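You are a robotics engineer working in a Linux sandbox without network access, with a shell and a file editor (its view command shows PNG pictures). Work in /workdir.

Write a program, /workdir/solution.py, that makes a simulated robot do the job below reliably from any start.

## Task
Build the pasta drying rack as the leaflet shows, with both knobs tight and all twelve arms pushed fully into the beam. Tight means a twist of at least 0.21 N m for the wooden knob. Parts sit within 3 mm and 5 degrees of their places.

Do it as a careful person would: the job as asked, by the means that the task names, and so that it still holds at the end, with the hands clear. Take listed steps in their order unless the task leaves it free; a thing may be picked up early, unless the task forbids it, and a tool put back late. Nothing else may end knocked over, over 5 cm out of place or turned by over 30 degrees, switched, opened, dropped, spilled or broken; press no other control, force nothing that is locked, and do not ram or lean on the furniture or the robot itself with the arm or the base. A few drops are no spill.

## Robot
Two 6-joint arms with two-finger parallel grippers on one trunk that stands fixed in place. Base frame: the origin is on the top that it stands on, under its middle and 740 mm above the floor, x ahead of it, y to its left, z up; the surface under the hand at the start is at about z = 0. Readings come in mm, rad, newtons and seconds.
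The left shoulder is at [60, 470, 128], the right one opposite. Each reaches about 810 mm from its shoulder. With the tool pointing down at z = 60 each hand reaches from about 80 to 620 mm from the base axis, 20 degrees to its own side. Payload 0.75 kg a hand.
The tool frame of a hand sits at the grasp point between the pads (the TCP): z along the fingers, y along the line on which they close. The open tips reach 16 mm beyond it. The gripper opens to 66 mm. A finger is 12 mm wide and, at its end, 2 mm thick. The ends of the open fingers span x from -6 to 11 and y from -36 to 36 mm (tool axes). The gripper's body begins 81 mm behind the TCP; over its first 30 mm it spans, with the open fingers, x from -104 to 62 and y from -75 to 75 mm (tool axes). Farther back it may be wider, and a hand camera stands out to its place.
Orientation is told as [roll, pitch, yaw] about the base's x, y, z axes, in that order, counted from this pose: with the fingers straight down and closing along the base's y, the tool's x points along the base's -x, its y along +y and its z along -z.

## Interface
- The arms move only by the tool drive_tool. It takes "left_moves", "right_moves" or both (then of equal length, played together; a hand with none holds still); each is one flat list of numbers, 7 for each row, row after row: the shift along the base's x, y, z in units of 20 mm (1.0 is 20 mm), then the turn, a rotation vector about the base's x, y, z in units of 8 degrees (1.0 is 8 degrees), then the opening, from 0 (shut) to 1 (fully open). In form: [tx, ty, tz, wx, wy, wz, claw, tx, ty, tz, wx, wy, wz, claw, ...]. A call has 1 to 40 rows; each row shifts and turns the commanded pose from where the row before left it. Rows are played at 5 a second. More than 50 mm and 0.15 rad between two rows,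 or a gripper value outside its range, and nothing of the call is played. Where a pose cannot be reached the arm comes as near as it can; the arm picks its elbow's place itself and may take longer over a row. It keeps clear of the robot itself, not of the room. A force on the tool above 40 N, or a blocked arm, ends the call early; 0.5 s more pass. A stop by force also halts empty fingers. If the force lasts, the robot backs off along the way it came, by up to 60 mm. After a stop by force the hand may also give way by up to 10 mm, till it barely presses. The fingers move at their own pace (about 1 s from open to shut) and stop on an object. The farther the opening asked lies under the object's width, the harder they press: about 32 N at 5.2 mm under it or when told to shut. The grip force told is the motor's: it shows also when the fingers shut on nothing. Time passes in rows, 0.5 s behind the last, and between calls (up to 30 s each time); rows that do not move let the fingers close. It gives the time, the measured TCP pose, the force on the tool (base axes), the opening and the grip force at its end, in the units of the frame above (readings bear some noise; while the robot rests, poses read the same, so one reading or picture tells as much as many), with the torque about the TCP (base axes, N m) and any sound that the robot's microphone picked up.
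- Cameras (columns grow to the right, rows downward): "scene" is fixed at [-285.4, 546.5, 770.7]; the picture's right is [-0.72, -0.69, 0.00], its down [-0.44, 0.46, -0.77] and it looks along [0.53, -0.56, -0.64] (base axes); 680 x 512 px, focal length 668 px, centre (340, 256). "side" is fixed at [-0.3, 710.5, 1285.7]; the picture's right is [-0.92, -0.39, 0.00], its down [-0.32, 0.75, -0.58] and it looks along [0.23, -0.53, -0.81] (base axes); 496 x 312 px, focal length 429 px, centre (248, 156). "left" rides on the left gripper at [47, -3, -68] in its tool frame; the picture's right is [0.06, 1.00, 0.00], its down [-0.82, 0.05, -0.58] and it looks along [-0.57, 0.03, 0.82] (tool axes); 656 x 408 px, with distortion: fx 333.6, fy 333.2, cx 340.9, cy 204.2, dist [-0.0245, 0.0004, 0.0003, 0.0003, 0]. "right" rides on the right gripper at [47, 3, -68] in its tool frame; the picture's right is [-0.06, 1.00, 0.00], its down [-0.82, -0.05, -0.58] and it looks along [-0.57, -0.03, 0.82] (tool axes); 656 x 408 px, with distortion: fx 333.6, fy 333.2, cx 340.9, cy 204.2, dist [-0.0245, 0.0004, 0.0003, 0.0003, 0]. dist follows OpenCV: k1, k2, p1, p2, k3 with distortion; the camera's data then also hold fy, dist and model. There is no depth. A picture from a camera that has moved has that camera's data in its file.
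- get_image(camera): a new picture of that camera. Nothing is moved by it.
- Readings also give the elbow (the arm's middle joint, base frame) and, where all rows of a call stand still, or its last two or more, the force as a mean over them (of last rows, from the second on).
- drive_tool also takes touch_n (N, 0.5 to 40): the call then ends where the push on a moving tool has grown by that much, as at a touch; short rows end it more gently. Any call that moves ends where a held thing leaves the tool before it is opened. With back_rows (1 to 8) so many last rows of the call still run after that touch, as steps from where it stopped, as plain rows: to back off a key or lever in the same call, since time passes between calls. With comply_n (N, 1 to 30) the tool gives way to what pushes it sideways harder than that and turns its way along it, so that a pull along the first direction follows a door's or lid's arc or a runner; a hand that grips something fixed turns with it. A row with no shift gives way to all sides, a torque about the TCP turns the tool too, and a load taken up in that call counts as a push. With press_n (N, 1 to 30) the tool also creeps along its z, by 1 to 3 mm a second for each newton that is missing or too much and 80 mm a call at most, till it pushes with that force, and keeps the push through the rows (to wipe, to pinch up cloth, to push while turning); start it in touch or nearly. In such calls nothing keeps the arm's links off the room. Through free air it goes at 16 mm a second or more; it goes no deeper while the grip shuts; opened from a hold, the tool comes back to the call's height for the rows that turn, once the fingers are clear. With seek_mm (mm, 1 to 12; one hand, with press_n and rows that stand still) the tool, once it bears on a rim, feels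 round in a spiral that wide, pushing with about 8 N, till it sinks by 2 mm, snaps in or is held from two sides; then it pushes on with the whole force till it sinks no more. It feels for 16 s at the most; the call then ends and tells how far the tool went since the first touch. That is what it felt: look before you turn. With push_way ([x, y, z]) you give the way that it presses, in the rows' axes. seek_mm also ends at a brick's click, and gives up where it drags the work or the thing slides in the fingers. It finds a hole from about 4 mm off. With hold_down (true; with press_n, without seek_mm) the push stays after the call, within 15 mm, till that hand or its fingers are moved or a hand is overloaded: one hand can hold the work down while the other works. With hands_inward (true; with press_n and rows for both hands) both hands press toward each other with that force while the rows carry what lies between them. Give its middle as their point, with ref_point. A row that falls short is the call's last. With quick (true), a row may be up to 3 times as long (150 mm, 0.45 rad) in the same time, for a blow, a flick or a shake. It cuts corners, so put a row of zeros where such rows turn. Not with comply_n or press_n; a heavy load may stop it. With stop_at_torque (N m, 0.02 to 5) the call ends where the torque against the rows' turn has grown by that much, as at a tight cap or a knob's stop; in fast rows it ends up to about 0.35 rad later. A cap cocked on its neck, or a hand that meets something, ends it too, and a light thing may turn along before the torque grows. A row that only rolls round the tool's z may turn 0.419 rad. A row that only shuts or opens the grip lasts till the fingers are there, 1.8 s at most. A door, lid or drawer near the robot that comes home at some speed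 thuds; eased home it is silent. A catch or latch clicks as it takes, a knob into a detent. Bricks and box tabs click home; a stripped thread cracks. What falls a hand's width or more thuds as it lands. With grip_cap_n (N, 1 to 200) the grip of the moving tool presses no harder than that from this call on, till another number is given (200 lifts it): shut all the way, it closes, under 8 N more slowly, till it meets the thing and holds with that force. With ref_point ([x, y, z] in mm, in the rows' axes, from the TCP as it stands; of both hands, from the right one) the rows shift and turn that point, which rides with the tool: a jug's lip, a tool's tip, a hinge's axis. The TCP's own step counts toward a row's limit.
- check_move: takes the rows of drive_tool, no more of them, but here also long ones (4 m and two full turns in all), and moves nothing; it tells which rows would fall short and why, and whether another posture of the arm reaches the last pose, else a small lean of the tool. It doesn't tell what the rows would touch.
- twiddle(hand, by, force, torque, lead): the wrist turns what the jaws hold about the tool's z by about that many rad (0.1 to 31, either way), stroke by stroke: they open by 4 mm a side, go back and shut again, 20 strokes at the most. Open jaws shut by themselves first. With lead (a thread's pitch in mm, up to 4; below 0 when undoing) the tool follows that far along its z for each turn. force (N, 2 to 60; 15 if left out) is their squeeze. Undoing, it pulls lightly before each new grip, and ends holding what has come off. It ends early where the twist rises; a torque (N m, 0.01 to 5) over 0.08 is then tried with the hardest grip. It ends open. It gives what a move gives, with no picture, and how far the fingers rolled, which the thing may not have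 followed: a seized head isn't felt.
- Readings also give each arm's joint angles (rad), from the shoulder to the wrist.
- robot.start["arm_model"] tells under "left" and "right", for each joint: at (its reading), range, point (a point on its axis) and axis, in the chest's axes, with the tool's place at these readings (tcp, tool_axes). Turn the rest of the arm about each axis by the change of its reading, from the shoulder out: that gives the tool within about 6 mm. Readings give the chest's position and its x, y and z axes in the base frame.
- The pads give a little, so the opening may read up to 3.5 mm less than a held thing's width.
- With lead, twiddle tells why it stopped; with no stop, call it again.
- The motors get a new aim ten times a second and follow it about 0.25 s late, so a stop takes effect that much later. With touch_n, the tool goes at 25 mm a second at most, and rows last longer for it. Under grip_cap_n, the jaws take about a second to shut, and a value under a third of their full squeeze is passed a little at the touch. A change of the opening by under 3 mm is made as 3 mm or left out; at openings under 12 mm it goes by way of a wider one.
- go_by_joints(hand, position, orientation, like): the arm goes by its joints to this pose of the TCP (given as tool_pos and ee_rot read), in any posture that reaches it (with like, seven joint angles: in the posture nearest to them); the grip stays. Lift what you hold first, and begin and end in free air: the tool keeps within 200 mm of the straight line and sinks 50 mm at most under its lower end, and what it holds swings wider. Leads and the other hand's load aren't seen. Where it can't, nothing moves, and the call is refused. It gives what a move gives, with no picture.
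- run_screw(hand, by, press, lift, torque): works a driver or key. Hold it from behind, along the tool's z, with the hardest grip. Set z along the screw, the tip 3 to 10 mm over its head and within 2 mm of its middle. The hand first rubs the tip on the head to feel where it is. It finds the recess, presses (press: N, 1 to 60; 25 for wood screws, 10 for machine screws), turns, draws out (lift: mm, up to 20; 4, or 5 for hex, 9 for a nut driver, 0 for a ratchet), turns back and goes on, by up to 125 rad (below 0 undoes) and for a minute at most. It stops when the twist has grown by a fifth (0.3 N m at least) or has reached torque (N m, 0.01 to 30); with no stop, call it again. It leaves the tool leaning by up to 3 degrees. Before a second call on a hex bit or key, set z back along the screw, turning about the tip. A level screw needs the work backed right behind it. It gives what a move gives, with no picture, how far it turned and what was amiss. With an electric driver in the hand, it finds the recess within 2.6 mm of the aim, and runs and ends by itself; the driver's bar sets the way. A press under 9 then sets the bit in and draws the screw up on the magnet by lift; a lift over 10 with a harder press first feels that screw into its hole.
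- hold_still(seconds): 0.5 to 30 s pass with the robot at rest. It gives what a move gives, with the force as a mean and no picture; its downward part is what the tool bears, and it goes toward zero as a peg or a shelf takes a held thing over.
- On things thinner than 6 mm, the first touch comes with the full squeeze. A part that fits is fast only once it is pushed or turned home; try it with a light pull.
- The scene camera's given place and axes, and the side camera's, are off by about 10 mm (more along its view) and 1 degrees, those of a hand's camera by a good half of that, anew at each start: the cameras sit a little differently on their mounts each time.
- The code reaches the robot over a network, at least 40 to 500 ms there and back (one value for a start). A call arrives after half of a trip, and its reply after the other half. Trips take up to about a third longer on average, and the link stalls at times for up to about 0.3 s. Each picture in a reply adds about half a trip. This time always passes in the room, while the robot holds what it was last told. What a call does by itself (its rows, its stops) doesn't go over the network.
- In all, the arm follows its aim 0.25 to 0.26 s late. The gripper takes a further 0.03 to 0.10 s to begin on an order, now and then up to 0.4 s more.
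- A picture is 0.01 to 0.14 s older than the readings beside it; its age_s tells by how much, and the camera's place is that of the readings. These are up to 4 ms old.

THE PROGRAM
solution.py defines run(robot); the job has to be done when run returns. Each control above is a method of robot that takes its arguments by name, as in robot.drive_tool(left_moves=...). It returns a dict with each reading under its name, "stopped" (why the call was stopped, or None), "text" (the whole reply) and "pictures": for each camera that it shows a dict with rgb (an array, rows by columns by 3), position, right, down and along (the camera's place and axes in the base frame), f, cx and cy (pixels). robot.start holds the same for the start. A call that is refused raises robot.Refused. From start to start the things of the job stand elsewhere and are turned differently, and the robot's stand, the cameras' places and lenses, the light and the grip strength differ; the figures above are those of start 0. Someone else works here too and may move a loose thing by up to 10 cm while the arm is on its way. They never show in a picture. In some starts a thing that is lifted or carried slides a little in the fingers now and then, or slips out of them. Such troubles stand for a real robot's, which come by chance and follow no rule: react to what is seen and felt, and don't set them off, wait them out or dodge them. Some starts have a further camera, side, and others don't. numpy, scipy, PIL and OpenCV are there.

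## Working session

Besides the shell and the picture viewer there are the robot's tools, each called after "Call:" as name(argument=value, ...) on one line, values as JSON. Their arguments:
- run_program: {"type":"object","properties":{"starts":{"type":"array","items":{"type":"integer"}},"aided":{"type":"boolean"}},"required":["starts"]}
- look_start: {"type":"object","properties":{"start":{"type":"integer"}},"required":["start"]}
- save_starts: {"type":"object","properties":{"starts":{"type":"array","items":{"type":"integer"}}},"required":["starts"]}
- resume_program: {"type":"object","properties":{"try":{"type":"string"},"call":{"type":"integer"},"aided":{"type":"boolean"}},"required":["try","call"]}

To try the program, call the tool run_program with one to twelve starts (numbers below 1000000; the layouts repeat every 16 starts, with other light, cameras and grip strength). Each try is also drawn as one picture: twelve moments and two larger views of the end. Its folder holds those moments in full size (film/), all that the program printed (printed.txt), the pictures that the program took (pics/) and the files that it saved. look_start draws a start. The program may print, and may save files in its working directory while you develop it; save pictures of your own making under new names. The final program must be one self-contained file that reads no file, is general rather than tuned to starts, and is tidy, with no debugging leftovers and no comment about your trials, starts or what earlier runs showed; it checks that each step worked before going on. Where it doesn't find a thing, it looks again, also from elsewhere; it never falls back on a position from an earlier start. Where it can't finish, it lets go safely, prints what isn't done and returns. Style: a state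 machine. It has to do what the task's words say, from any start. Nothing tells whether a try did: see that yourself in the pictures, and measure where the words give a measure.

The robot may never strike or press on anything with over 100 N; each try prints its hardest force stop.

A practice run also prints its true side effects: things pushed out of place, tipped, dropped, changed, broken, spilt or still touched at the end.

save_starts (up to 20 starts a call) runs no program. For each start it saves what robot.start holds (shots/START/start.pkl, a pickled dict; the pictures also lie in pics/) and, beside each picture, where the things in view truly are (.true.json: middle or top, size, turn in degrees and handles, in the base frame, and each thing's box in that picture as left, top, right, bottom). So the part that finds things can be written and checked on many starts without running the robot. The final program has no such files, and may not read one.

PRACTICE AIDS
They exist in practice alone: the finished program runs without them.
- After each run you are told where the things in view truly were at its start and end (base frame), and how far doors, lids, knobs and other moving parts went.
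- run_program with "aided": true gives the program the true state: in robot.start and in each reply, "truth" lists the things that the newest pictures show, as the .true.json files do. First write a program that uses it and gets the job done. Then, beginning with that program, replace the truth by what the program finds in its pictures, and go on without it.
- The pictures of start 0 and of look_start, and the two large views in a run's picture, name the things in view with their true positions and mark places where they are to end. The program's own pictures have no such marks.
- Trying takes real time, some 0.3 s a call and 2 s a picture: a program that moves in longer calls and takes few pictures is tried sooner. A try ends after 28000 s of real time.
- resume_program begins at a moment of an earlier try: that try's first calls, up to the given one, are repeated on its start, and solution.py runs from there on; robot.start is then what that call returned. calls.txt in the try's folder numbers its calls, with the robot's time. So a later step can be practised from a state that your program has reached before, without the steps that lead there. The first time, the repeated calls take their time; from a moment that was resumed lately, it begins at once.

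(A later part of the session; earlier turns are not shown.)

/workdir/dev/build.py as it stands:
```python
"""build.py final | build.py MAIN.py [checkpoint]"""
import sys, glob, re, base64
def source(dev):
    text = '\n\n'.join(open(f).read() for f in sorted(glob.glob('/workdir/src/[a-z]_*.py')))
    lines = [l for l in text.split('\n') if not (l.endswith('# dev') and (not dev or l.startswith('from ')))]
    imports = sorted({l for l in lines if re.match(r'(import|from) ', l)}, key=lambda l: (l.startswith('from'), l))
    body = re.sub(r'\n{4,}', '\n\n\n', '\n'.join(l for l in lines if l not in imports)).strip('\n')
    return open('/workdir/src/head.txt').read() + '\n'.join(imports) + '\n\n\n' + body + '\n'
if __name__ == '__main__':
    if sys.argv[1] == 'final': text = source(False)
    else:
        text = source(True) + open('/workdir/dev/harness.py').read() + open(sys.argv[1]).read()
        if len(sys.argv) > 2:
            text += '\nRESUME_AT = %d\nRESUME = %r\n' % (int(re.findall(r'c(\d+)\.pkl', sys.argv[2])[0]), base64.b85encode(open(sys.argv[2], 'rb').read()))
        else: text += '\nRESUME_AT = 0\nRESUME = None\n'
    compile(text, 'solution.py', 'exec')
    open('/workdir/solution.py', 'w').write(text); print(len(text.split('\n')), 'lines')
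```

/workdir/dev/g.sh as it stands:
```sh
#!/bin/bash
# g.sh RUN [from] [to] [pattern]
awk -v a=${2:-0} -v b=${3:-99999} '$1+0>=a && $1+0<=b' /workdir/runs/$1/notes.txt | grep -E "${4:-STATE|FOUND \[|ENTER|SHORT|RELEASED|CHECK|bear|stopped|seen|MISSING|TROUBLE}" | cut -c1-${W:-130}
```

```bash
cd /workdir && W=170 dev/g.sh 038_start16 296 385 "STATE|TROUBLE|CHECK|ENTER|heard|stopped|TWIST|seen|drive_tool" | tail -75
```

```text
315 drive_tool {'right_moves': 7} t583.6 p[222.4, -77.3, 291.4] F[-2.9, -12.3, -8.9] M[0.32, 0.0, 0.08] gap14.5 
316 drive_tool {'right_moves': 4} t585.2 p[221.5, -75.9, 313.0] F[-3.1, -12.7, -10.5] M[0.35, 0.01, 0.13] gap14.5 
316 STATE check beam 4
317 drive_tool {'left_moves': 16} t589.4 p[225.1, 0.1, 278.0] F[1.1, -0.7, 4.0] M[0.03, -0.08, -0.22] gap66.0 
318 CHECK beam True [-0.5 -2.4 1.3 | -0.6 -0.2 0.3] short 1.3 +- 0.4
318 STATE choose beam 4
318 STATE set_aside knob 5
319 drive_tool {'left_moves': 16} t594.6 p[310.9, 536.0, 310.0] F[0.3, -0.2, -6.9] M[-0.03, -0.38, -0.03] gap66.0 
320 drive_tool {'right_moves': 35} t602.6 p[578.8, -397.3, 84.7] F[-1.1, 0.2, 3.6] M[0.12, 0.26, 0.15] gap66.0 
322 drive_tool {'right_moves': 5} t604.8 p[571.2, -384.8, 49.1] F[22.4, -0.1, -1.3] M[0.07, 0.28, 0.06] gap45.9 
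324 drive_tool {'right_moves': 7} t607.5 p[564.6, -374.1, 21.2] F[3.4, -0.7, 4.4] M[-0.07, 0.28, 0.13] gap45.9 
325 drive_tool {'right_moves': 1} t608.8 p[564.3, -373.1, 19.5] F[10.7, -0.5, 5.4] M[-0.06, 0.41, 0.2] gap26.4 
326 drive_tool {'right_moves': 7} t611.0 p[562.9, -372.7, 81.2] F[1.4, 0.3, -7.6] M[0.06, -0.27, -0.13] gap26.4 
327 drive_tool {'right_moves': 11} t614.0 p[278.9, -255.0, 77.7] F[10.7, 4.5, -0.4] M[-0.13, 0.24, 0.17] gap26.4 
329 drive_tool {'right_moves': 5} t616.3 p[279.2, -259.5, 30.0] F[2.0, 0.7, 4.5] M[-0.12, 0.28, 0.21] gap26.4 
330 drive_tool {'right_moves': 1} t617.3 p[279.6, -259.5, 20.5] F[2.8, 0.7, 4.6] M[-0.09, 0.23, 0.16] gap26.4 
331 drive_tool {'right_moves': 1} t619.0 p[279.5, -259.6, 20.3] F[1.7, -1.3, 0.1] M[0.05, 0.28, 0.06] gap46.2 
332 drive_tool {'right_moves': 7} t621.2 p[294.0, -282.4, 84.0] F[-0.3, 1.1, -8.0] M[0.11, -0.3, -0.18] gap46.2 
333 STATE choose knob 5
333 STATE fetch knob 5
334 drive_tool {'right_moves': 11} t624.8 p[274.6, -253.1, 94.0] F[1.5, 0.3, -4.3] M[-0.2, 0.25, -0.08] gap66.0 
336 drive_tool {'right_moves': 5} t627.0 p[275.1, -253.1, 50.3] F[1.1, 0.8, 5.4] M[-0.21, 0.22, 0.0] gap45.9 
338 drive_tool {'right_moves': 5} t629.3 p[274.0, -254.6, 25.0] F[1.0, 1.7, 5.1] M[-0.27, 0.25, 0.0] gap45.9 
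339 drive_tool {'right_moves': 1} t630.4 p[275.1, -254.8, 21.6] F[-2.0, -0.4, 4.2] M[-0.3, 0.18, 0.06] gap45.9 
340 drive_tool {'right_moves': 1} t631.7 p[275.5, -255.1, 20.7] F[-5.8, -5.1, 0.7] M[0.18, -0.3, 0.04] gap26.1 
341 drive_tool {'right_moves': 6} t633.6 p[276.5, -254.3, 81.7] F[-0.3, 0.7, -8.0] M[0.23, -0.21, -0.03] gap26.1 
341 STATE insert knob 5
342 drive_tool {'right_moves': 15} t637.5 p[275.2, -74.6, 322.6] F[-7.9, -12.5, -10.5] M[0.3, -0.07, -0.01] gap26.1 
343 drive_tool {'left_moves': 19} t642.5 p[273.2, 0.3, 306.8] F[2.4, 0.0, 3.4] M[-0.07, -0.09, -0.36] gap66.0 
345   seen [-2.1 0.8 31.0 | 0.1 15.0 -0.4]
346 drive_tool {'right_moves': 5} t645.4 p[275.5, -80.1, 302.5] F[8.4, 13.7, 8.8] M[-0.34, 0.09, 0.05] gap26.1 
348   seen [3.3 0.4 10.0 | 0.1 15.3 -0.1]
349 drive_tool {'right_moves': 5} t648.3 p[275.5, -80.6, 293.8] F[7.2, 10.2, 8.7] M[-0.23, 0.23, 0.06] gap26.1 
350 drive_tool {'right_moves': 5} t650.1 p[277.4, -77.4, 291.1] F[-7.2, -10.9, -7.2] M[0.21, -0.15, -0.05] gap26.1 
351 drive_tool {'right_moves': 4} t651.7 p[273.9, -75.5, 291.1] F[8.4, 11.4, 7.3] M[-0.24, 0.09, 0.06] gap26.1 
352 drive_tool {'right_moves': 4} t653.2 p[275.1, -74.4, 289.1] F[-7.3, -11.7, -9.1] M[0.26, -0.04, -0.04] gap26.1 
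353 drive_tool {'right_moves': 18} t657.6 p[273.8, -68.0, 288.5] F[-7.2, -15.9, -11.5] M[0.3, -0.09, 0.01] gap26.1 
354 drive_tool {'right_moves': 5} t659.3 p[273.4, -70.8, 287.1] F[9.0, 19.3, 10.7] M[-0.24, 0.2, 0.01] gap26.1 
356   seen [-0.3 -1.0 -4.1 | 0.1 -0.4 -0.2]
356 ENTER knob [-0.3 -1.0 -4.1 | 0.1 -0.4 -0.2]
356 STATE fasten knob 5
357 drive_tool {'right_moves': 1} t661.5 p[272.7, -70.9, 287.3] F[10.5, 19.5, 10.7] M[-0.32, 0.08, 0.01] gap26.1 
358 drive_tool {'right_moves': 1} t662.6 p[272.2, -71.2, 289.2] F[-5.5, -12.2, -6.9] M[0.21, -0.05, 0.06] gap26.1 
359 drive_tool {'right_moves': 1} t663.6 p[272.1, -71.1, 289.1] F[0.1, -1.0, 0.6] M[-0.18, 0.16, 0.04] gap26.1 
359 TWIST [0.]
360 drive_tool {'right_moves': 1} t664.6 p[271.7, -71.8, 291.4] F[-6.6, -11.4, -10.7] M[0.28, -0.16, 0.01] gap26.1 
361 drive_tool {'right_moves': 1} t665.9 p[271.5, -71.3, 291.7] F[1.5, 1.3, 0.6] M[-0.32, 0.07, -0.02] gap44.2 
362 drive_tool {'right_moves': 14} t669.5 p[271.0, -71.4, 292.4] F[-1.2, -1.9, -0.5] M[-0.2, 0.11, 0.01] gap44.2 heard: thud
364 drive_tool {'right_moves': 4} t671.6 p[274.2, -69.1, 278.8] F[9.8, 19.3, 10.2] M[-0.31, 0.04, 0.01] gap44.2 
365 drive_tool {'right_moves': 1} t672.5 p[273.8, -71.2, 277.0] F[7.4, 13.8, 5.2] M[0.07, -0.12, -0.04] gap44.2 
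366 drive_tool {'right_moves': 1} t673.5 p[275.0, -71.0, 273.7] F[-6.5, -11.5, -8.2] M[0.18, -0.01, 0.05] gap44.2 
367 drive_tool {'right_moves': 1} t675.0 p[275.1, -70.9, 273.6] F[-2.6, -5.4, 0.1] M[-0.2, 0.0, 0.0] gap6.6 
367 TROUBLE the fingers did not close on the knob
367 STATE recover knob 5
368 drive_tool {'left_moves': 20} t679.8 p[311.6, 535.6, 310.4] F[1.1, 0.0, -7.3] M[-0.04, -0.37, 0.02] gap66.0 
369 drive_tool {'right_moves': 1} t681.4 p[274.9, -70.5, 273.9] F[-1.2, -2.2, -1.7] M[0.06, -0.15, -0.06] gap20.8 
370 drive_tool {'right_moves': 9} t684.0 p[275.8, -70.3, 319.0] F[-8.5, -16.7, -14.4] M[0.28, -0.13, 0.01] gap20.8 
371 drive_tool {'right_moves': 29} t690.5 p[318.1, -443.6, 313.1] F[6.3, 1.0, 7.4] M[-0.14, 0.31, -0.04] gap20.8 
372 drive_tool {'right_moves': 15} t694.5 p[288.3, -185.0, 240.9] F[2.4, 0.0, 4.3] M[-0.14, 0.14, 0.25] gap66.0 
373 STATE choose knob 5
373 STATE check knob 5
374 drive_tool {'left_moves': 15} t699.1 p[263.0, 1.9, 303.3] F[-6.1, 9.0, -3.8] M[0.13, -0.07, -0.14] gap66.0 
375 CHECK knob False [0.0 0.0 0.0 | 0.0 0.0 0.0] short 0.0 +- 4.1
376 drive_tool {'left_moves': 15} t703.5 p[312.8, 534.5, 311.2] F[6.0, 1.3, 4.7] M[-0.02, -0.34, -0.04] gap66.0 
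377 drive_tool {'right_moves': 11} t706.6 p[288.5, -153.7, 306.8] F[-0.4, 1.9, -4.5] M[-0.15, -0.12, -0.16] gap66.0 
378 CHECK knob False [0.0 0.0 0.0 | 0.0 0.0 0.0] short 0.0 +- 4.1
379 drive_tool {'right_moves': 13} t710.6 p[317.4, -443.1, 313.0] F[-0.6, 0.7, -6.3] M[0.16, -0.29, 0.0] gap66.0 
380 drive_tool {'left_moves': 18} t715.1 p[296.2, 8.5, 312.9] F[-3.8, 5.8, -0.2] M[-0.01, -0.12, -0.4] gap66.0 
381 CHECK knob False [0.0 0.0 5.6 | 0.0 0.0 0.0] short 5.6 +- 4.1
382 drive_tool {'left_moves': 18} t720.2 p[310.5, 534.3, 306.8] F[5.1, 1.4, 0.1] M[0.02, -0.32, 0.01] gap66.0 
383 drive_tool {'right_moves': 10} t723.2 p[268.2, -149.3, 320.1] F[-0.4, -1.0, 1.8] M[-0.25, 0.07, 0.28] gap66.0 
384 CHECK knob False [0.0 0.0 5.6 | 0.0 0.0 0.0] short 5.6 +- 4.1
384 TROUBLE the knob is not in its seat
384 STATE recover knob 5
385 drive_tool {'right_moves': 10} t726.5 p[317.0, -441.2, 311.6] F[1.2, 0.6, -6.0] M[0.1, -0.26, 0.0] gap66.0 
```

```bash
cd /workdir && cat dev/harness.py dev/load.py dev/mont.py; ls runs/038_start16 | grep -E "^v03[3-9]" | tr '\n' ' '
```

```text
# ================= dev harness
import pickle, time, sys, io, base64, zlib, traceback, types, os
np.set_printoptions(precision=2, suppress=True, linewidth=200)
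class Dev:
    out = None; n = 0; log = []; view = None; im = None; truth = []; save_pics = True
def say(*a):
    if Dev.out is None: Dev.out = open('notes.txt', 'w')
    print(Dev.n, *a, file=Dev.out, flush=True)
def flush_picture():
    if Dev.im is not None and Dev.save_pics:
        cv2.imwrite('v%04d_%s.jpg' % (Dev.at, Dev.view.name), Dev.im[..., ::-1], [cv2.IMWRITE_JPEG_QUALITY, 92])
    Dev.im = None
def paint(v, fit, good=(0, 255, 0)):
    if Dev.view is not v or Dev.im is None:
        flush_picture(); Dev.view = v; Dev.at = Dev.n
        Dev.im = cv2.resize((255 * (v.rgb / 255.) ** .75).astype(np.uint8), None, fx=1.5, fy=1.5, interpolation=cv2.INTER_CUBIC)
    if fit.count:
        for (u, w), h in zip(v.project(apply(fit.T, fit.outline.points)), fit.hit):
            cv2.circle(Dev.im, (int(round((u + .5) * 1.5 - .5)), int(round((w + .5) * 1.5 - .5))), 1, good if h > .3 else (255, 0, 0), -1)
def six(xi): return '[%.1f %.1f %.1f | %.1f %.1f %.1f]' % (*xi[:3], *(np.asarray(xi[3:]) / DEG))
def note(what, *a):
    if what == 'follow':
        v, part, fit, T, steady, wider = a
        paint(v, fit, (0, 255, 0) if steady else (255, 160, 0))
        say('  follow', v.name, part.kind, part.index.start // 6, 'n%d s%.2f' % (fit.count, fit.support), 'ok' if steady else 'NO', 'WIDER' * bool(wider), six(between(T, fit.T)),
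            'chi %.0f' % v.belief.surprise(v.camera, part, fit, v.noise(part.kind, T)) if fit.count else '')
    elif what == 'fingers':
        v, hand, fit, T = a; paint(v, fit, (0, 200, 255))
        say('  fingers', hand.name, 'n%d s%.2f' % (fit.count, fit.support), six(between(T, fit.T)))
    elif what == 'candidate':
        v, kind, fit, rest, image = a; ok = fit.count and v.convincing(kind, fit, image)
        if ok: paint(v, fit, (255, 255, 255))
        if fit.support > .7: say('  candidate', v.name, kind, rest[:3, 3].round(), 's%.2f fill %.2f %s share %.2f' % (fit.support, v.filled(kind, fit.T, image), v.stats, v.share(SHAPES[kind], fit.T)[1]), 'FOUND' * bool(ok))
    elif what == 'settle':
        hand, miss, T = a; say('  settle', hand.name, six(np.r_[T[:3, :3] @ miss[:3], T[:3, :3] @ miss[3:]]))
    elif what == 'checkpoint': checkpoint(*a)
    else: say(what, *a)
class Pick(pickle.Pickler):
    def persistent_id(s, o):
        if isinstance(o, Rec): return 'robot'
        if isinstance(o, (type, types.FunctionType)) and globals().get(o.__name__) is o and o.__module__ == Dev.__module__: return o.__name__
def checkpoint(job, tag=''):
    b = io.BytesIO(); Pick(b, 1).dump(job)
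    open('c%04d.pkl' % Dev.n, 'wb').write(zlib.compress(b.getvalue()))
def restore(blob, robot):
    class Un(pickle.Unpickler):
        def persistent_load(s, k): return robot if k == 'robot' else globals()[k]
    return Un(io.BytesIO(zlib.decompress(blob))).load()
class Rec:
    def __init__(s, robot):
        s.robot = robot; s.start = robot.start; s.Refused = robot.Refused; s.add('start', {}, robot.start)
    def add(s, n, kw, r):
        e = {k: v for k, v in r.items() if k != 'pictures'}
        e['pictures'] = {c: dict(p, rgb=None) for c, p in r.get('pictures', {}).items()}
        Dev.log.append((Dev.n, n, kw, e))
        if r.get('truth'): Dev.truth = r['truth']
    def __getattr__(s, n):
        def f(**kw):
            Dev.n += 1
            r = getattr(s.robot, n)(**kw); s.add(n, kw, r)
            if n == 'get_image': say('picture', kw['camera']); return r
            hs = [h for h in ('left', 'right') if h + '_moves' in kw or kw.get('hand') == h]
            extra = [l for l in r['text'].split('\n') if not l.startswith(('left_', 'right_', 'clock', 'chest', 'truth')) and 'joints allow' not in l]
            say(n, {k: (len(v) // 7 if 'moves' in k else np.round(v, 2).tolist() if isinstance(v, (list, float)) else v) for k, v in kw.items()}, 't%.1f' % r['clock'],
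                *['p%s F%s M%s gap%.1f' % (r[h + '_tool_pos'], r[h + '_ft_force'], r[h + '_torque'], r[h + '_finger_gap']) for h in hs], ' / '.join(extra)[:600])
            return r
        return f
def run(robot):
    Dev.n = RESUME_AT
    robot = Rec(robot); t = time.time()
    try:
        main(robot, restore(base64.b85decode(RESUME), robot) if RESUME else None)
    except Exception:
        say(traceback.format_exc()); print(traceback.format_exc()[-700:])
    finally:
        flush_picture(); pickle.dump(Dev.log, open('log.pkl', 'wb'))
        print('calls', Dev.n, 'real %.0f s, cpu %.0f s' % (time.time() - t, time.process_time()))
"""from load import *; job = load('017_start14', 326): the current sources with a checkpoint."""
import sys, os, re
sys.path.insert(0, '/workdir/dev')
import build
exec(compile(build.source(True) + open('/workdir/dev/harness.py').read(), 'src', 'exec'), globals())
Dev.out = sys.stdout; Dev.save_pics = False
def load(run, n): return restore(open(f'/workdir/runs/{run}/c{n:04d}.pkl', 'rb').read(), None)
import glob, json
def picture(run, n):
    """The picture of call n, and the last readings before it."""
    log = pickle.load(open(f'/workdir/runs/{run}/log.pkl', 'rb'))
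    shots = [(k, kw['camera'], e) for k, c, kw, e in log if c == 'get_image']
    files = sorted(glob.glob(f'/workdir/runs/{run}/pics/*.png'), key=lambda f: int(os.path.basename(f).split('_')[0]))[-len(shots):]
    for (k, cam, e), f in zip(shots, files):
        if k == n:
            assert cam in f, (f, cam)
            return cam, dict(e['pictures'][cam], rgb=cv2.imread(f)[..., ::-1]), [e for j, c, kw, e in log if j <= n and 'left_tool_pos' in e][-1]
def sight_at(job, run, n):
    cam, pic, reading = picture(run, n)
    for hand in job.room.hands: hand.read(reading)
    return Sight(job.room, cam, pic)
import sys,glob
from PIL import Image, ImageDraw
def mont(files,out,cols=3,scale=1.0,rot=False):
    ims=[Image.open(f).convert('RGB') if isinstance(f,str) else Image.fromarray(f) for f in files]
    if rot: ims=[i.rotate(180) for i in ims]
    ims=[i.resize((int(i.width*scale),int(i.height*scale)),Image.LANCZOS) for i in ims]
    w=max(i.width for i in ims);h=max(i.height for i in ims)
    W=Image.new('RGB',(w*min(cols,len(ims)),h*((len(ims)+cols-1)//cols)))
    for k,i in enumerate(ims):
        if isinstance(files[k],str): ImageDraw.Draw(i).text((3,3),files[k].split('/')[-1],fill=(255,255,0))
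        W.paste(i,((k%cols)*w,(k//cols)*h))
    W.save(out)
if __name__=='__main__':
    mont(sys.argv[4:],sys.argv[1],int(sys.argv[2]),abs(float(sys.argv[3])),float(sys.argv[3])<0)
v0333_right.jpg v0335_right.jpg v0337_right.jpg v0344_left.jpg v0345_right.jpg v0347_left.jpg v0348_right.jpg v0355_left.jpg v0356_right.jpg v0363_right.jpg v0373_right.jpg v0375_left.jpg v0378_right.jpg v0381_left.jpg v0384_right.jpg v0387_left.jpg v0389_left.jpg v0392_right.jpg v0394_right.jpg v0396_right.jpg 
```

```bash
cd /workdir && W=200 dev/g.sh 038_start16 341 362 "residual" | sed 's/.*\] \[/[/' ; cd runs/038_start16; python3 ../../dev/mont.py /workdir/tmp/a.png 2 0.7 v0355_left.jpg v0356_right.jpg v0363_right.jpg v0373_right.jpg; cat /workdir/src/f_hand.py
```

```text
[ 0.77 -0.06  2.16  0.02  1.02  0.77]
[0.99 0.22 0.99 0.19 1.7  2.48]
[-0.91  0.    1.91 -1.87  0.67 -0.82]
[0.98 0.17 1.13 0.19 1.61 2.45]
from e_belief import *  # dev


# ---------------------------------------------------------------- the hands

OPEN = 66.0                                                   # the widest gap between the fingers
LEVERS = np.array([520, 520, 430, 200, 220, 120])              # mm that the hand sweeps per radian of each joint
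STIFFNESS = np.array([43, 265, 227, 10, 37, 10.4]) * 1000     # N mm per radian
SLACK = spread(0.7, 0.2)                                       # what the model of an arm leaves unexplained


class Trouble(Exception):
    """A step did not go as it should."""


def travel(a, b):
    return norm((a - b) * LEVERS, axis=-1)


def sag(q):
    """How far each joint's aim has to lead it to bear the arm's weight."""
    L = links(q)
    axes, origins = np.einsum('...jab,jb->...ja', L[..., :3, :3], AXES), L[..., :3, 3]
    gripper = origins[..., 5:, :] + 90 * L[..., 5:, :3, 0]
    moments = np.cross(axes, gripper - origins)[..., 2]
    moments[..., 1] += 0.8 * np.cross(axes[..., 1, :], origins[..., 2, :])[..., 2]
    return moments * [0, 0.5, 0.5, 1.2, 0.6, 0] * DEG / 300


def play(q):
    """How far friction lets each joint trail its aim. The shoulder's grows with its load."""
    return np.array([0.17, 0.33, 0.38, 0.15, 0.18, 0.22]) * DEG + np.abs(sag(q)) * [0, 0.5, 0, 0, 0, 0]


ARM_BALLS = {1: [(0, 0, z, 32) for z in range(120, 271, 50)] + [(18, 0, 300, 50)],
             2: [(0, 0, 0, 62)] + [(x, 0, 0, 55) for x in range(60, 301, 60)],
             4: [(45, 0, 0, 46)]}
BODY_BALLS = [(0, -35, -98, 33), (0, 0, -110, 40), (0, 35, -98, 33), (53, 0, -76, 16), (32, 0, -88, 14),
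              (-50, 0, -122, 24), (-82, 0, -110, 35)]
FINGER_BALLS = [(1, 1.5, 13, 3), (6, 1.5, 13, 3), (0, 3.5, 6, 4.5), (7, 3.5, 6, 4.5), (-2, 5.5, -3, 6), (7, 5.5, -3, 6),
                (-4, 9, -15, 8.5), (7, 9, -15, 8.5), (-7, 13, -30, 12), (6, 13, -30, 12), (0, 18, -55, 23), (0, 22, -85, 25)]


class Hand:
    """One arm with its gripper and camera: its readings, its estimated pose and the rows that move it."""

    def __init__(self, name, belief, start):
        self.name, self.belief = name, belief
        self.side = 1 if name == 'left' else -1
        self.stand = belief.add(Node(shift(60, 470 * self.side, 128)), spread((5, 5, 3), 0.4))
        self.linkage = belief.add(Linkage(self.stand), np.diag(np.square(np.array([1.2, 0.6, 0.6, 2.5, 1.8, 2.2]) * DEG)))
        self.tool = belief.add(Node(np.eye(4), self.linkage), SLACK)
        self.read(start)
        mount = inv(self.tool.world) @ View(start['pictures'][name]).given
        self.camera = belief.add(Node(mount, self.tool), spread((3.5, 3.5, 6), 0.45))
        self.opening, self.load, self.origin = OPEN, None, None
        self.forget_aim()
        self.samples += 8

    @property
    def q(self):
        return self.linkage.q

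    def read(self, reply):
        def reading(key):
            return np.array(reply[f'{self.name}_{key}'], float)

        q = reading('joint angles')[[0, 1, 3, 4, 5, 6]] * [-self.side, 1, 1, -self.side, 1, -self.side]
        told = pose(Rotation.from_euler('xyz', reading('ee_rot')).as_matrix() @ ry(np.pi),
                    reading('tool_pos') - (60, 470 * self.side, 128))
        weights = np.array([1, 1, 1, 200, 200, 200]) / 300
        J = weights[:, None] * jacobian(q)
        q = q + np.linalg.solve(J.T @ J + np.eye(6), J.T @ (weights * between(fk(q), told)))
        moved = travel(q, self.q)
        if moved > 1.2:
            keep = 0.85 * np.exp(-moved / 500)
            self.tool.T = step(keep * between(np.eye(4), self.tool.T))
            self.belief.fade(self.tool, keep, SLACK)
        else:
            self.belief.fade(self.tool, 0.98, SLACK)
        self.linkage.read(q)
        self.gap, self.force, self.torque = float(reading('finger_gap')), reading('ft_force'), reading('torque')

    def posture(self, T):
        """The joint readings at which the tool truly is at T (one pose or a stack)."""
        return ik(inv(self.stand.T) @ T @ inv(self.tool.T)) - self.linkage.offsets

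    def pose_at(self, q):
        return self.stand.T @ fk(q + self.linkage.offsets) @ self.tool.T

    def line(self, A, B):
        """Postures along the straight way between two tool poses."""
        xi = between(A, B)
        count = int(max(norm(xi[:3]) / 10, norm(xi[3:]) / 0.05)) + 2
        return self.posture(np.array([A @ step(t * xi) for t in np.linspace(0, 1, count)]))

    def balls(self, q, gap, extra=()):
        """Centres, for each of a stack of postures, and radii of balls that fill arm, gripper and fingers."""
        L = self.stand.T @ links(q + self.linkage.offsets)
        fingers = [(x, s * (gap / 2 + y), z, r) for x, y, z, r in FINGER_BALLS for s in (-1, 1)]
        groups = [(L[:, j], np.array(balls, float)) for j, balls in ARM_BALLS.items()]
        groups.append((L[:, 5] @ FLANGE @ self.tool.T, np.array(BODY_BALLS + fingers + list(extra))))
        centres = [balls[:, :3] @ np.swapaxes(T[:, :3, :3], 1, 2) + T[:, None, :3, 3] for T, balls in groups]
        return np.concatenate(centres, 1), np.concatenate([balls[:, 3] for _, balls in groups])

    def forget_aim(self):
        """The robot has set its aim to about where the arm stands."""
        self.aim, self.course = self.q + sag(self.q), self.q.copy()
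        self.way, self.push, self.samples = np.zeros(6), np.zeros(6), np.full(6, 0.3)

    def learn_aim(self, before):
        """Where the joints come to rest after a move through free air tells what the robot's aim truly is."""
        telling = (np.abs(self.q - before) * LEVERS > 4) & (np.abs(self.way) == 1)
        self.samples = np.minimum(self.samples + telling, 25)
        self.aim = self.aim - telling * (self.aim - self.q - sag(self.q) - self.way * play(self.q)) / self.samples

    def leads(self, q, force, point=(0, 0, 0)):
        """How far each joint's aim has to lead it for a point of the tool to exert the force."""
        pull = self.pose_at(q)[:3, :3].T @ force
        return jacobian(q + self.linkage.offsets).T @ np.concatenate([pull, np.cross(point, pull)]) / STIFFNESS

    @property
    def twist(self):
        """The torque (N m) exerted about the fingers' axis: the mean of what the wrist's lag and its motor tell."""
        lag = (self.aim - self.q - play(self.q))[5]
        return (lag * STIFFNESS[5] / 1000 - self.torque @ self.tool.world[:3, 2]) / 2

    def aims(self, path, force=None, point=(0, 0, 0)):
        """The aims that lead the arm through these postures, ahead of its sag and friction.

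        In free air they start from where the arm truly is. With a force, to be exerted at a point of the tool by
        the end, they carry on the course of the aims before, from which a touch may have kept the arm."""
        corners = [self.q if force is None and not self.push.any() else self.course] + list(path)
        fine = np.concatenate([np.linspace(a, b, int(travel(a, b) / 5) + 2 + 6 // len(path))[1:]
                               for a, b in zip(corners, corners[1:])])
        bias = self.aim - corners[0] - sag(corners[0]) - self.way * play(corners[0]) - self.push
        push = np.zeros(6) if force is None else self.leads(fine[-1], force, point)
        aims, last = [self.aim], corners[0]
        for q, trail, lead in zip(fine, play(fine), sag(fine) + np.linspace(self.push, push, len(fine) + 1)[1:]):
            self.way = np.clip(self.way + (q - last) * LEVERS / 0.8, -1, 1)
            bias = bias * np.exp(-travel(q, last) / 300)
            aims.append(q + lead + self.way * trail + bias)
            last = q
        self.aim, self.course, self.push = aims[-1], fine[-1], push
        return np.array(aims)

    def easing(self, force=(0, 0, 0)):
        """The aims that take all push but this force off the arm where it stands."""
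        self.course, self.way, self.push = self.q.copy(), np.zeros(6), self.leads(self.q, force)
        aims = np.linspace(self.aim, self.q + sag(self.q) + self.push, 8)
        self.aim = aims[-1]
        return aims

    def rows(self, aims, speed, least=0):
        """Rows for drive_tool that go through these aims, `least` of them or more."""
        T = fk(aims)
        turns = np.arccos(np.clip((np.einsum('nij,nij->n', T[1:, :3, :3], T[:-1, :3, :3]) - 1) / 2, -1, 1))
        effort = np.max([norm(np.diff(T[:, :3, 3], axis=0), axis=1) / 46, turns / 0.138,
                         np.abs(np.diff(aims, axis=0)).max(1) / 0.22], 0)
        done = np.concatenate([[0], np.cumsum(effort + 1e-9)])
        count = max(int(done[-1] / speed) + 1, least - 2)
        single = count == 1 and done[-1] < 0.3 and not least
        paces = np.array([1] if single else [0.5] + [1] * (count - 1) + [0.5, 0.15])
        marks = np.concatenate([[0], np.cumsum(paces)]) * done[-1] / paces.sum()
        T = fk(np.array([np.interp(marks, done, aim) for aim in aims.T]).T)
        return [self.row(B[:3, 3] - A[:3, 3], rvec(B[:3, :3] @ A[:3, :3].T)) for A, B in zip(T, T[1:])]

    def row(self, move=(0, 0, 0), turn=(0, 0, 0)):
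        return [float(v) for v in (*np.divide(move, 20), *np.divide(turn, 8 * DEG), self.opening / OPEN)]
```

View /workdir/tmp/a.png

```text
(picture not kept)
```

```bash
cd /workdir; W=150 dev/g.sh 038_start19 455 530 "STATE|TROUBLE|CHECK|ENTER|heard|stopped|TWIST|follow right knob|gap(2|1|.\.)" | tail -50; echo; W=150 dev/g.sh 038_start21 455 560 "STATE|TROUBLE|CHECK|ENTER|heard|stopped|follow right knob|TWIST" | tail -50
```

```text
457 drive_tool {'right_moves': 2} t733.9 p[277.7, -82.3, 275.9] F[-5.1, -9.2, -1.8] M[0.39, -0.19, 0.05] gap26.5 
458 drive_tool {'right_moves': 2} t735.1 p[277.6, -82.4, 275.9] F[0.1, -0.6, 0.7] M[-0.11, -0.13, 0.01] gap26.5 
459 drive_tool {'right_moves': 2} t736.3 p[277.2, -82.2, 275.9] F[2.1, 2.3, 3.3] M[-0.2, -0.15, 0.21] gap26.5 
460 drive_tool {'right_moves': 2} t737.3 p[277.2, -82.1, 275.9] F[4.4, 6.3, 7.5] M[-0.39, 0.02, 0.24] gap26.5 
461 drive_tool {'right_moves': 2} t738.3 p[277.0, -82.0, 276.1] F[6.0, 9.4, 10.3] M[-0.42, 0.03, 0.28] gap26.5 
461 TWIST [0.  0.  0.  0.  0.  0.  0.  0.3]
462 drive_tool {'right_moves': 4} t739.7 p[277.0, -82.0, 276.1] F[7.5, 11.4, 8.8] M[-0.3, 0.13, 0.07] gap26.5 
464 STATE check knob 5
466 CHECK knob True [-0.7 -0.1 -0.2 | 0.3 0.6 0.0] short -0.2 +- 0.6
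466 STATE choose knob 5
466 STATE fetch knob 6
469   follow right knob 17 n52 s1.00 ok  [0.1 0.7 0.2 | 0.0 -0.0 0.0] chi 1
476   follow right knob 17 n55 s1.00 ok  [-0.3 0.2 0.4 | 0.0 -0.0 0.0] chi 1
483 drive_tool {'right_moves': 1} t765.3 p[165.2, -364.6, 73.8] F[0.8, 0.7, 3.7] M[-0.2, 0.23, 0.01] gap0.0 
483 TROUBLE the fingers did not close on the knob
483 STATE recover knob 6
484 drive_tool {'right_moves': 24} t770.7 p[369.9, -413.3, 412.3] F[-8.0, -1.0, -12.9] M[0.15, -0.34, 0.07] gap0.0 
486   follow right knob 16 n32 s1.00 ok  [-0.7 -0.2 -0.4 | 0.1 0.1 -0.0] chi 4
486 STATE choose knob 6
486 STATE fetch knob 6
488   follow right knob 17 n36 s1.00 ok  [-0.3 0.3 -0.2 | 0.0 0.0 0.0] chi 1
489 drive_tool {'right_moves': 7} t782.4 p[159.2, -365.3, 122.4] F[-0.1, 0.4, -3.7] M[0.13, -0.33, 0.01] gap45.6 the right upper arm leant on somethin
489 TROUBLE stopped in row 7 (right hand): the arm was blocked (upper arm on something outside); the commanded pose is now the measured one
489 STATE recover knob 6
492 STATE choose knob 6
492 STATE fetch knob 6
495   follow right knob 17 n52 s0.96 ok  [0.1 0.0 0.3 | -0.0 -0.0 0.0] chi 0
497   follow right knob 17 n56 s1.00 ok  [-0.0 -0.1 0.4 | -0.0 -0.0 0.0] chi 0
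504 drive_tool {'right_moves': 1} t807.3 p[168.1, -364.4, 38.1] F[4.1, 2.7, 6.3] M[-0.21, 0.28, 0.05] gap23.4 hardest press of base, trunk or arm so f
505 drive_tool {'right_moves': 8} t809.0 p[175.5, -356.0, 61.4] F[-1.4, -1.0, 0.9] M[-0.07, 0.01, 0.08] gap0.0 hardest press of base, trunk or arm so 
505 TROUBLE stopped in row 4 (right hand): the held thing left the tool; the commanded pose is now the measured one
505 STATE recover knob 6
506 drive_tool {'right_moves': 1} t809.8 p[175.5, -356.0, 61.4] F[-0.5, -1.6, 1.4] M[-0.07, 0.05, 0.05] gap0.0 hardest press of base, trunk or arm so 
507 drive_tool {'right_moves': 9} t812.2 p[319.8, -445.5, 307.8] F[-5.7, 0.0, -8.2] M[0.02, -0.37, -0.04] gap0.0 hardest press of base, trunk or arm s
509 STATE choose knob 6
509 STATE search knob 6
512 STATE choose knob 6
512 STATE fetch knob 6
514   follow right knob 30 n54 s0.98 ok  [-0.1 1.2 0.6 | 0.0 -0.0 -0.0] chi 1
516   follow right knob 30 n56 s0.99 ok  [-0.1 -0.1 0.4 | -0.0 -0.0 0.0] chi 0
519 drive_tool {'right_moves': 1} t835.2 p[169.8, -363.5, 22.9] F[0.3, 0.7, 3.7] M[-0.03, 0.1, 0.01] gap26.1 hardest press of base, trunk or arm so fa
520 drive_tool {'right_moves': 6} t837.0 p[167.9, -362.2, 82.1] F[1.7, 0.1, -7.5] M[0.27, -0.21, -0.03] gap26.1 hardest press of base, trunk or arm so
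520 STATE insert knob 6
521 drive_tool {'right_moves': 31} t843.9 p[181.4, -98.2, 320.8] F[-2.7, -10.5, -10.3] M[0.4, 0.0, 0.04] gap26.1 hardest press of base, trunk or arm s
524   follow right knob 30 n38 s1.00 ok  [0.1 0.0 -0.1 | 0.1 0.0 0.0] chi 0
525 drive_tool {'right_moves': 5} t851.3 p[180.5, -97.7, 299.6] F[2.9, 13.2, 7.4] M[-0.33, 0.03, 0.02] gap26.1 hardest press of base, trunk or arm so 
527   follow right knob 30 n38 s0.99 ok  [0.0 0.0 -0.1 | 0.0 0.0 -0.0] chi 0
528 drive_tool {'right_moves': 5} t853.7 p[180.3, -98.2, 290.0] F[4.8, 12.3, 7.6] M[-0.35, 0.07, 0.0] gap26.1 hardest press of base, trunk or arm so f
529 drive_tool {'right_moves': 4} t855.1 p[182.3, -97.7, 287.4] F[-2.8, -10.6, -7.7] M[-0.14, 0.01, 0.0] gap26.1 hardest press of base, trunk or arm s
530 drive_tool {'right_moves': 1} t855.9 p[182.3, -93.7, 287.4] F[-2.2, -12.1, -7.7] M[0.21, -0.01, 0.04] gap26.1 hardest press of base, trunk or arm 

463   follow right knob 28 n35 s1.00 ok  [-0.2 -0.0 0.1 | -0.1 -0.0 0.0] chi 1
463 ENTER knob [-1.9 -0.2 -6.8 | -0.3 0.3 -0.3]
463 STATE fasten knob 6
466 TWIST [0.]
470   follow right knob 28 n69 s0.29 NO  [0.5 0.1 -0.3 | 0.1 -0.1 -0.0] chi 0
476 TWIST [0. 0.]
480   follow right knob 28 n47 s0.56 NO  [1.9 7.1 -13.0 | -0.3 0.1 -0.9] chi 30
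484 TROUBLE the fingers did not close on the knob
484 STATE recover knob 6
490 STATE choose knob 6
490 STATE check knob 6
492 CHECK knob True [0.8 -0.1 5.4 | 1.0 0.4 0.0] short 5.4 +- 0.5
492 STATE mend knob 6
495   follow right knob 28 n58 s0.99 ok  [0.8 -0.4 0.4 | 0.2 -0.1 -0.0] chi 2
523 TWIST [0.09]
527   follow right knob 28 n41 s0.47 NO  [1.2 8.1 -5.3 | -0.1 0.0 -1.0] chi 17
531 TROUBLE the fingers did not close on the knob
531 STATE recover knob 6
538 STATE choose knob 6
538 STATE check knob 6
540 CHECK knob True [0.7 -0.2 4.2 | 0.6 0.4 0.0] short 4.2 +- 0.5
540 STATE mend knob 6
543   follow right knob 28 n58 s0.99 ok  [0.6 -0.3 0.2 | 0.2 -0.1 -0.0] chi 1
```

```bash
cd /workdir && W=420 dev/g.sh 038_start19 466 490 "drive_tool|residual" | sed -e 's/residual right \[.*\] \[.*\] \[/q [/' -e "s/drive_tool {'right_moves'://" | head -34; cd runs/038_start19; ls v04[6-9]*; python3 ../../dev/mont.py /workdir/tmp/a.png 2 0.7 v0469_right.jpg v0476_right.jpg v0488_right.jpg v0514_right.jpg
```

```text
467 drive_tool {'left_moves': 24} t749.5 p[312.4, 533.6, 310.4] F[0.3, -0.9, -6.5] M[-0.06, -0.29, 0.02] gap65.9 
467   residual left [ 0.02  0.01  0.03  0.14  0.1  -0.15] [ 1. -1. -1.  1.  1.  1.] [ 0.25 -0.45  1.75 -0.    1.6   0.  ]
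468  12} t752.6 p[166.6, -362.7, 93.6] F[5.5, 5.4, 2.6] M[-0.21, 0.17, 0.0] gap65.9 
468   q [ 0.7  -0.61  2.57  0.07  1.2  -2.36]
470  5} t753.9 p[166.3, -363.1, 87.0] F[0.4, 0.3, 5.6] M[-0.27, 0.29, -0.01] gap46.0 right hand out of reach, approached as far as the arm can: row 2 (row 2: the arm would meet the robot's body; short by 12.0 mm and 0.0 rad)
470   q [ 0.7  -0.59  2.59  0.07  1.17 -2.36]
471  5} t755.1 p[166.1, -363.5, 75.0] F[0.8, 0.6, 5.0] M[-0.28, 0.21, 0.01] gap46.0 right hand out of reach, approached as far as the arm can: row 3 (row 3: the arm would meet the robot's body; short by 9.0 mm and 0.0 rad)
471   q [ 0.7  -0.57  2.62  0.07  1.12 -2.36]
472  4} t755.9 p[165.9, -363.7, 74.7] F[1.5, 1.4, 4.6] M[-0.23, 0.27, 0.04] gap46.0 right hand out of reach, approached as far as the arm can: row 1 (row 1: the arm would meet the robot's body; short by 4.0 mm and 0.0 rad)
472   q [ 0.7  -0.57  2.62  0.07  1.12 -2.36]
473  4} t756.9 p[165.8, -363.8, 74.6] F[0.6, 1.9, 4.7] M[-0.21, 0.2, -0.02] gap46.0 right hand out of reach, approached as far as the arm can: row 2 (row 2: the arm would meet the robot's body; short by 5.0 mm and 0.0 rad)
473   q [ 0.7  -0.57  2.62  0.07  1.12 -2.36]
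474  1} t757.7 p[165.7, -363.9, 74.5] F[0.5, 1.1, 4.4] M[-0.22, 0.21, 0.03] gap46.0 right hand out of reach, approached as far as the arm can: row 1 (row 1: the arm would meet the robot's body; short by 10.0 mm and 0.0 rad)
474   q [ 0.7  -0.57  2.62  0.07  1.12 -2.36]
475  1} t758.5 p[165.7, -364.0, 74.3] F[0.2, 1.4, 4.7] M[-0.24, 0.19, 0.0] gap46.0 right hand out of reach, approached as far as the arm can: row 1 (row 1: the arm would meet the robot's body; short by 8.0 mm and 0.0 rad)
475   q [ 0.7  -0.57  2.62  0.07  1.12 -2.36]
477  5} t759.6 p[165.6, -364.1, 74.1] F[0.7, -0.1, 3.9] M[-0.15, 0.18, 0.01] gap46.0 right hand out of reach, approached as far as the arm can: row 1 (row 1: the arm would meet the robot's body; short by 4.0 mm and 0.0 rad)
477   q [ 0.7  -0.57  2.62  0.07  1.12 -2.36]
478  4} t760.6 p[165.5, -364.2, 74.0] F[0.1, 0.2, 3.6] M[-0.16, 0.16, 0.01] gap46.0 right hand out of reach, approached as far as the arm can: row 2 (row 2: the arm would meet the robot's body; short by 6.0 mm and 0.0 rad)
478   q [ 0.7  -0.56  2.62  0.07  1.12 -2.36]
479  1} t761.5 p[165.5, -364.3, 73.9] F[0.0, 0.3, 4.0] M[-0.2, 0.14, -0.02] gap46.0 right hand out of reach, approached as far as the arm can: row 1 (row 1: the arm would meet the robot's body; short by 8.0 mm and 0.0 rad)
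479   q [ 0.7  -0.56  2.62  0.07  1.12 -2.36]
480  1} t762.3 p[165.4, -364.3, 73.8] F[1.3, 0.8, 3.1] M[-0.14, 0.11, 0.01] gap46.0 right hand out of reach, approached as far as the arm can: row 1 (row 1: the arm would meet the robot's body; short by 6.0 mm and 0.0 rad)
480   q [ 0.7  -0.56  2.62  0.07  1.12 -2.36]
481  1} t763.1 p[165.4, -364.6, 73.9] F[0.0, 0.4, 3.6] M[-0.15, 0.13, -0.01] gap46.0 right hand out of reach, approached as far as the arm can: row 1 (row 1: the arm would meet the robot's body; short by 4.0 mm and 0.0 rad)
481   q [ 0.7  -0.57  2.62  0.07  1.12 -2.36]
482  1} t763.9 p[165.3, -364.6, 73.9] F[-0.4, -0.7, 3.0] M[-0.13, 0.13, 0.03] gap46.0 
482   q [ 0.7  -0.57  2.62  0.07  1.12 -2.36]
483  1} t765.3 p[165.2, -364.6, 73.8] F[0.8, 0.7, 3.7] M[-0.2, 0.23, 0.01] gap0.0 
484  24} t770.7 p[369.9, -413.3, 412.3] F[-8.0, -1.0, -12.9] M[0.15, -0.34, 0.07] gap0.0 
484   q [ 0.21 -0.15  1.12 -0.06  1.9   0.05]
485  10} t773.5 p[280.1, -168.0, 331.2] F[2.2, 0.2, 5.9] M[-0.19, 0.03, 0.1] gap65.5 
485   q [0.6  0.1  1.25 0.72 1.89 0.81]
487  26} t780.0 p[177.2, -342.2, 205.1] F[5.8, 4.5, 5.3] M[-0.16, 0.33, 0.01] gap65.5 
v0466_left.jpg
v0469_right.jpg
v0476_right.jpg
v0486_right.jpg
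v0488_right.jpg
v0492_left.jpg
v0495_right.jpg
v0497_right.jpg
```

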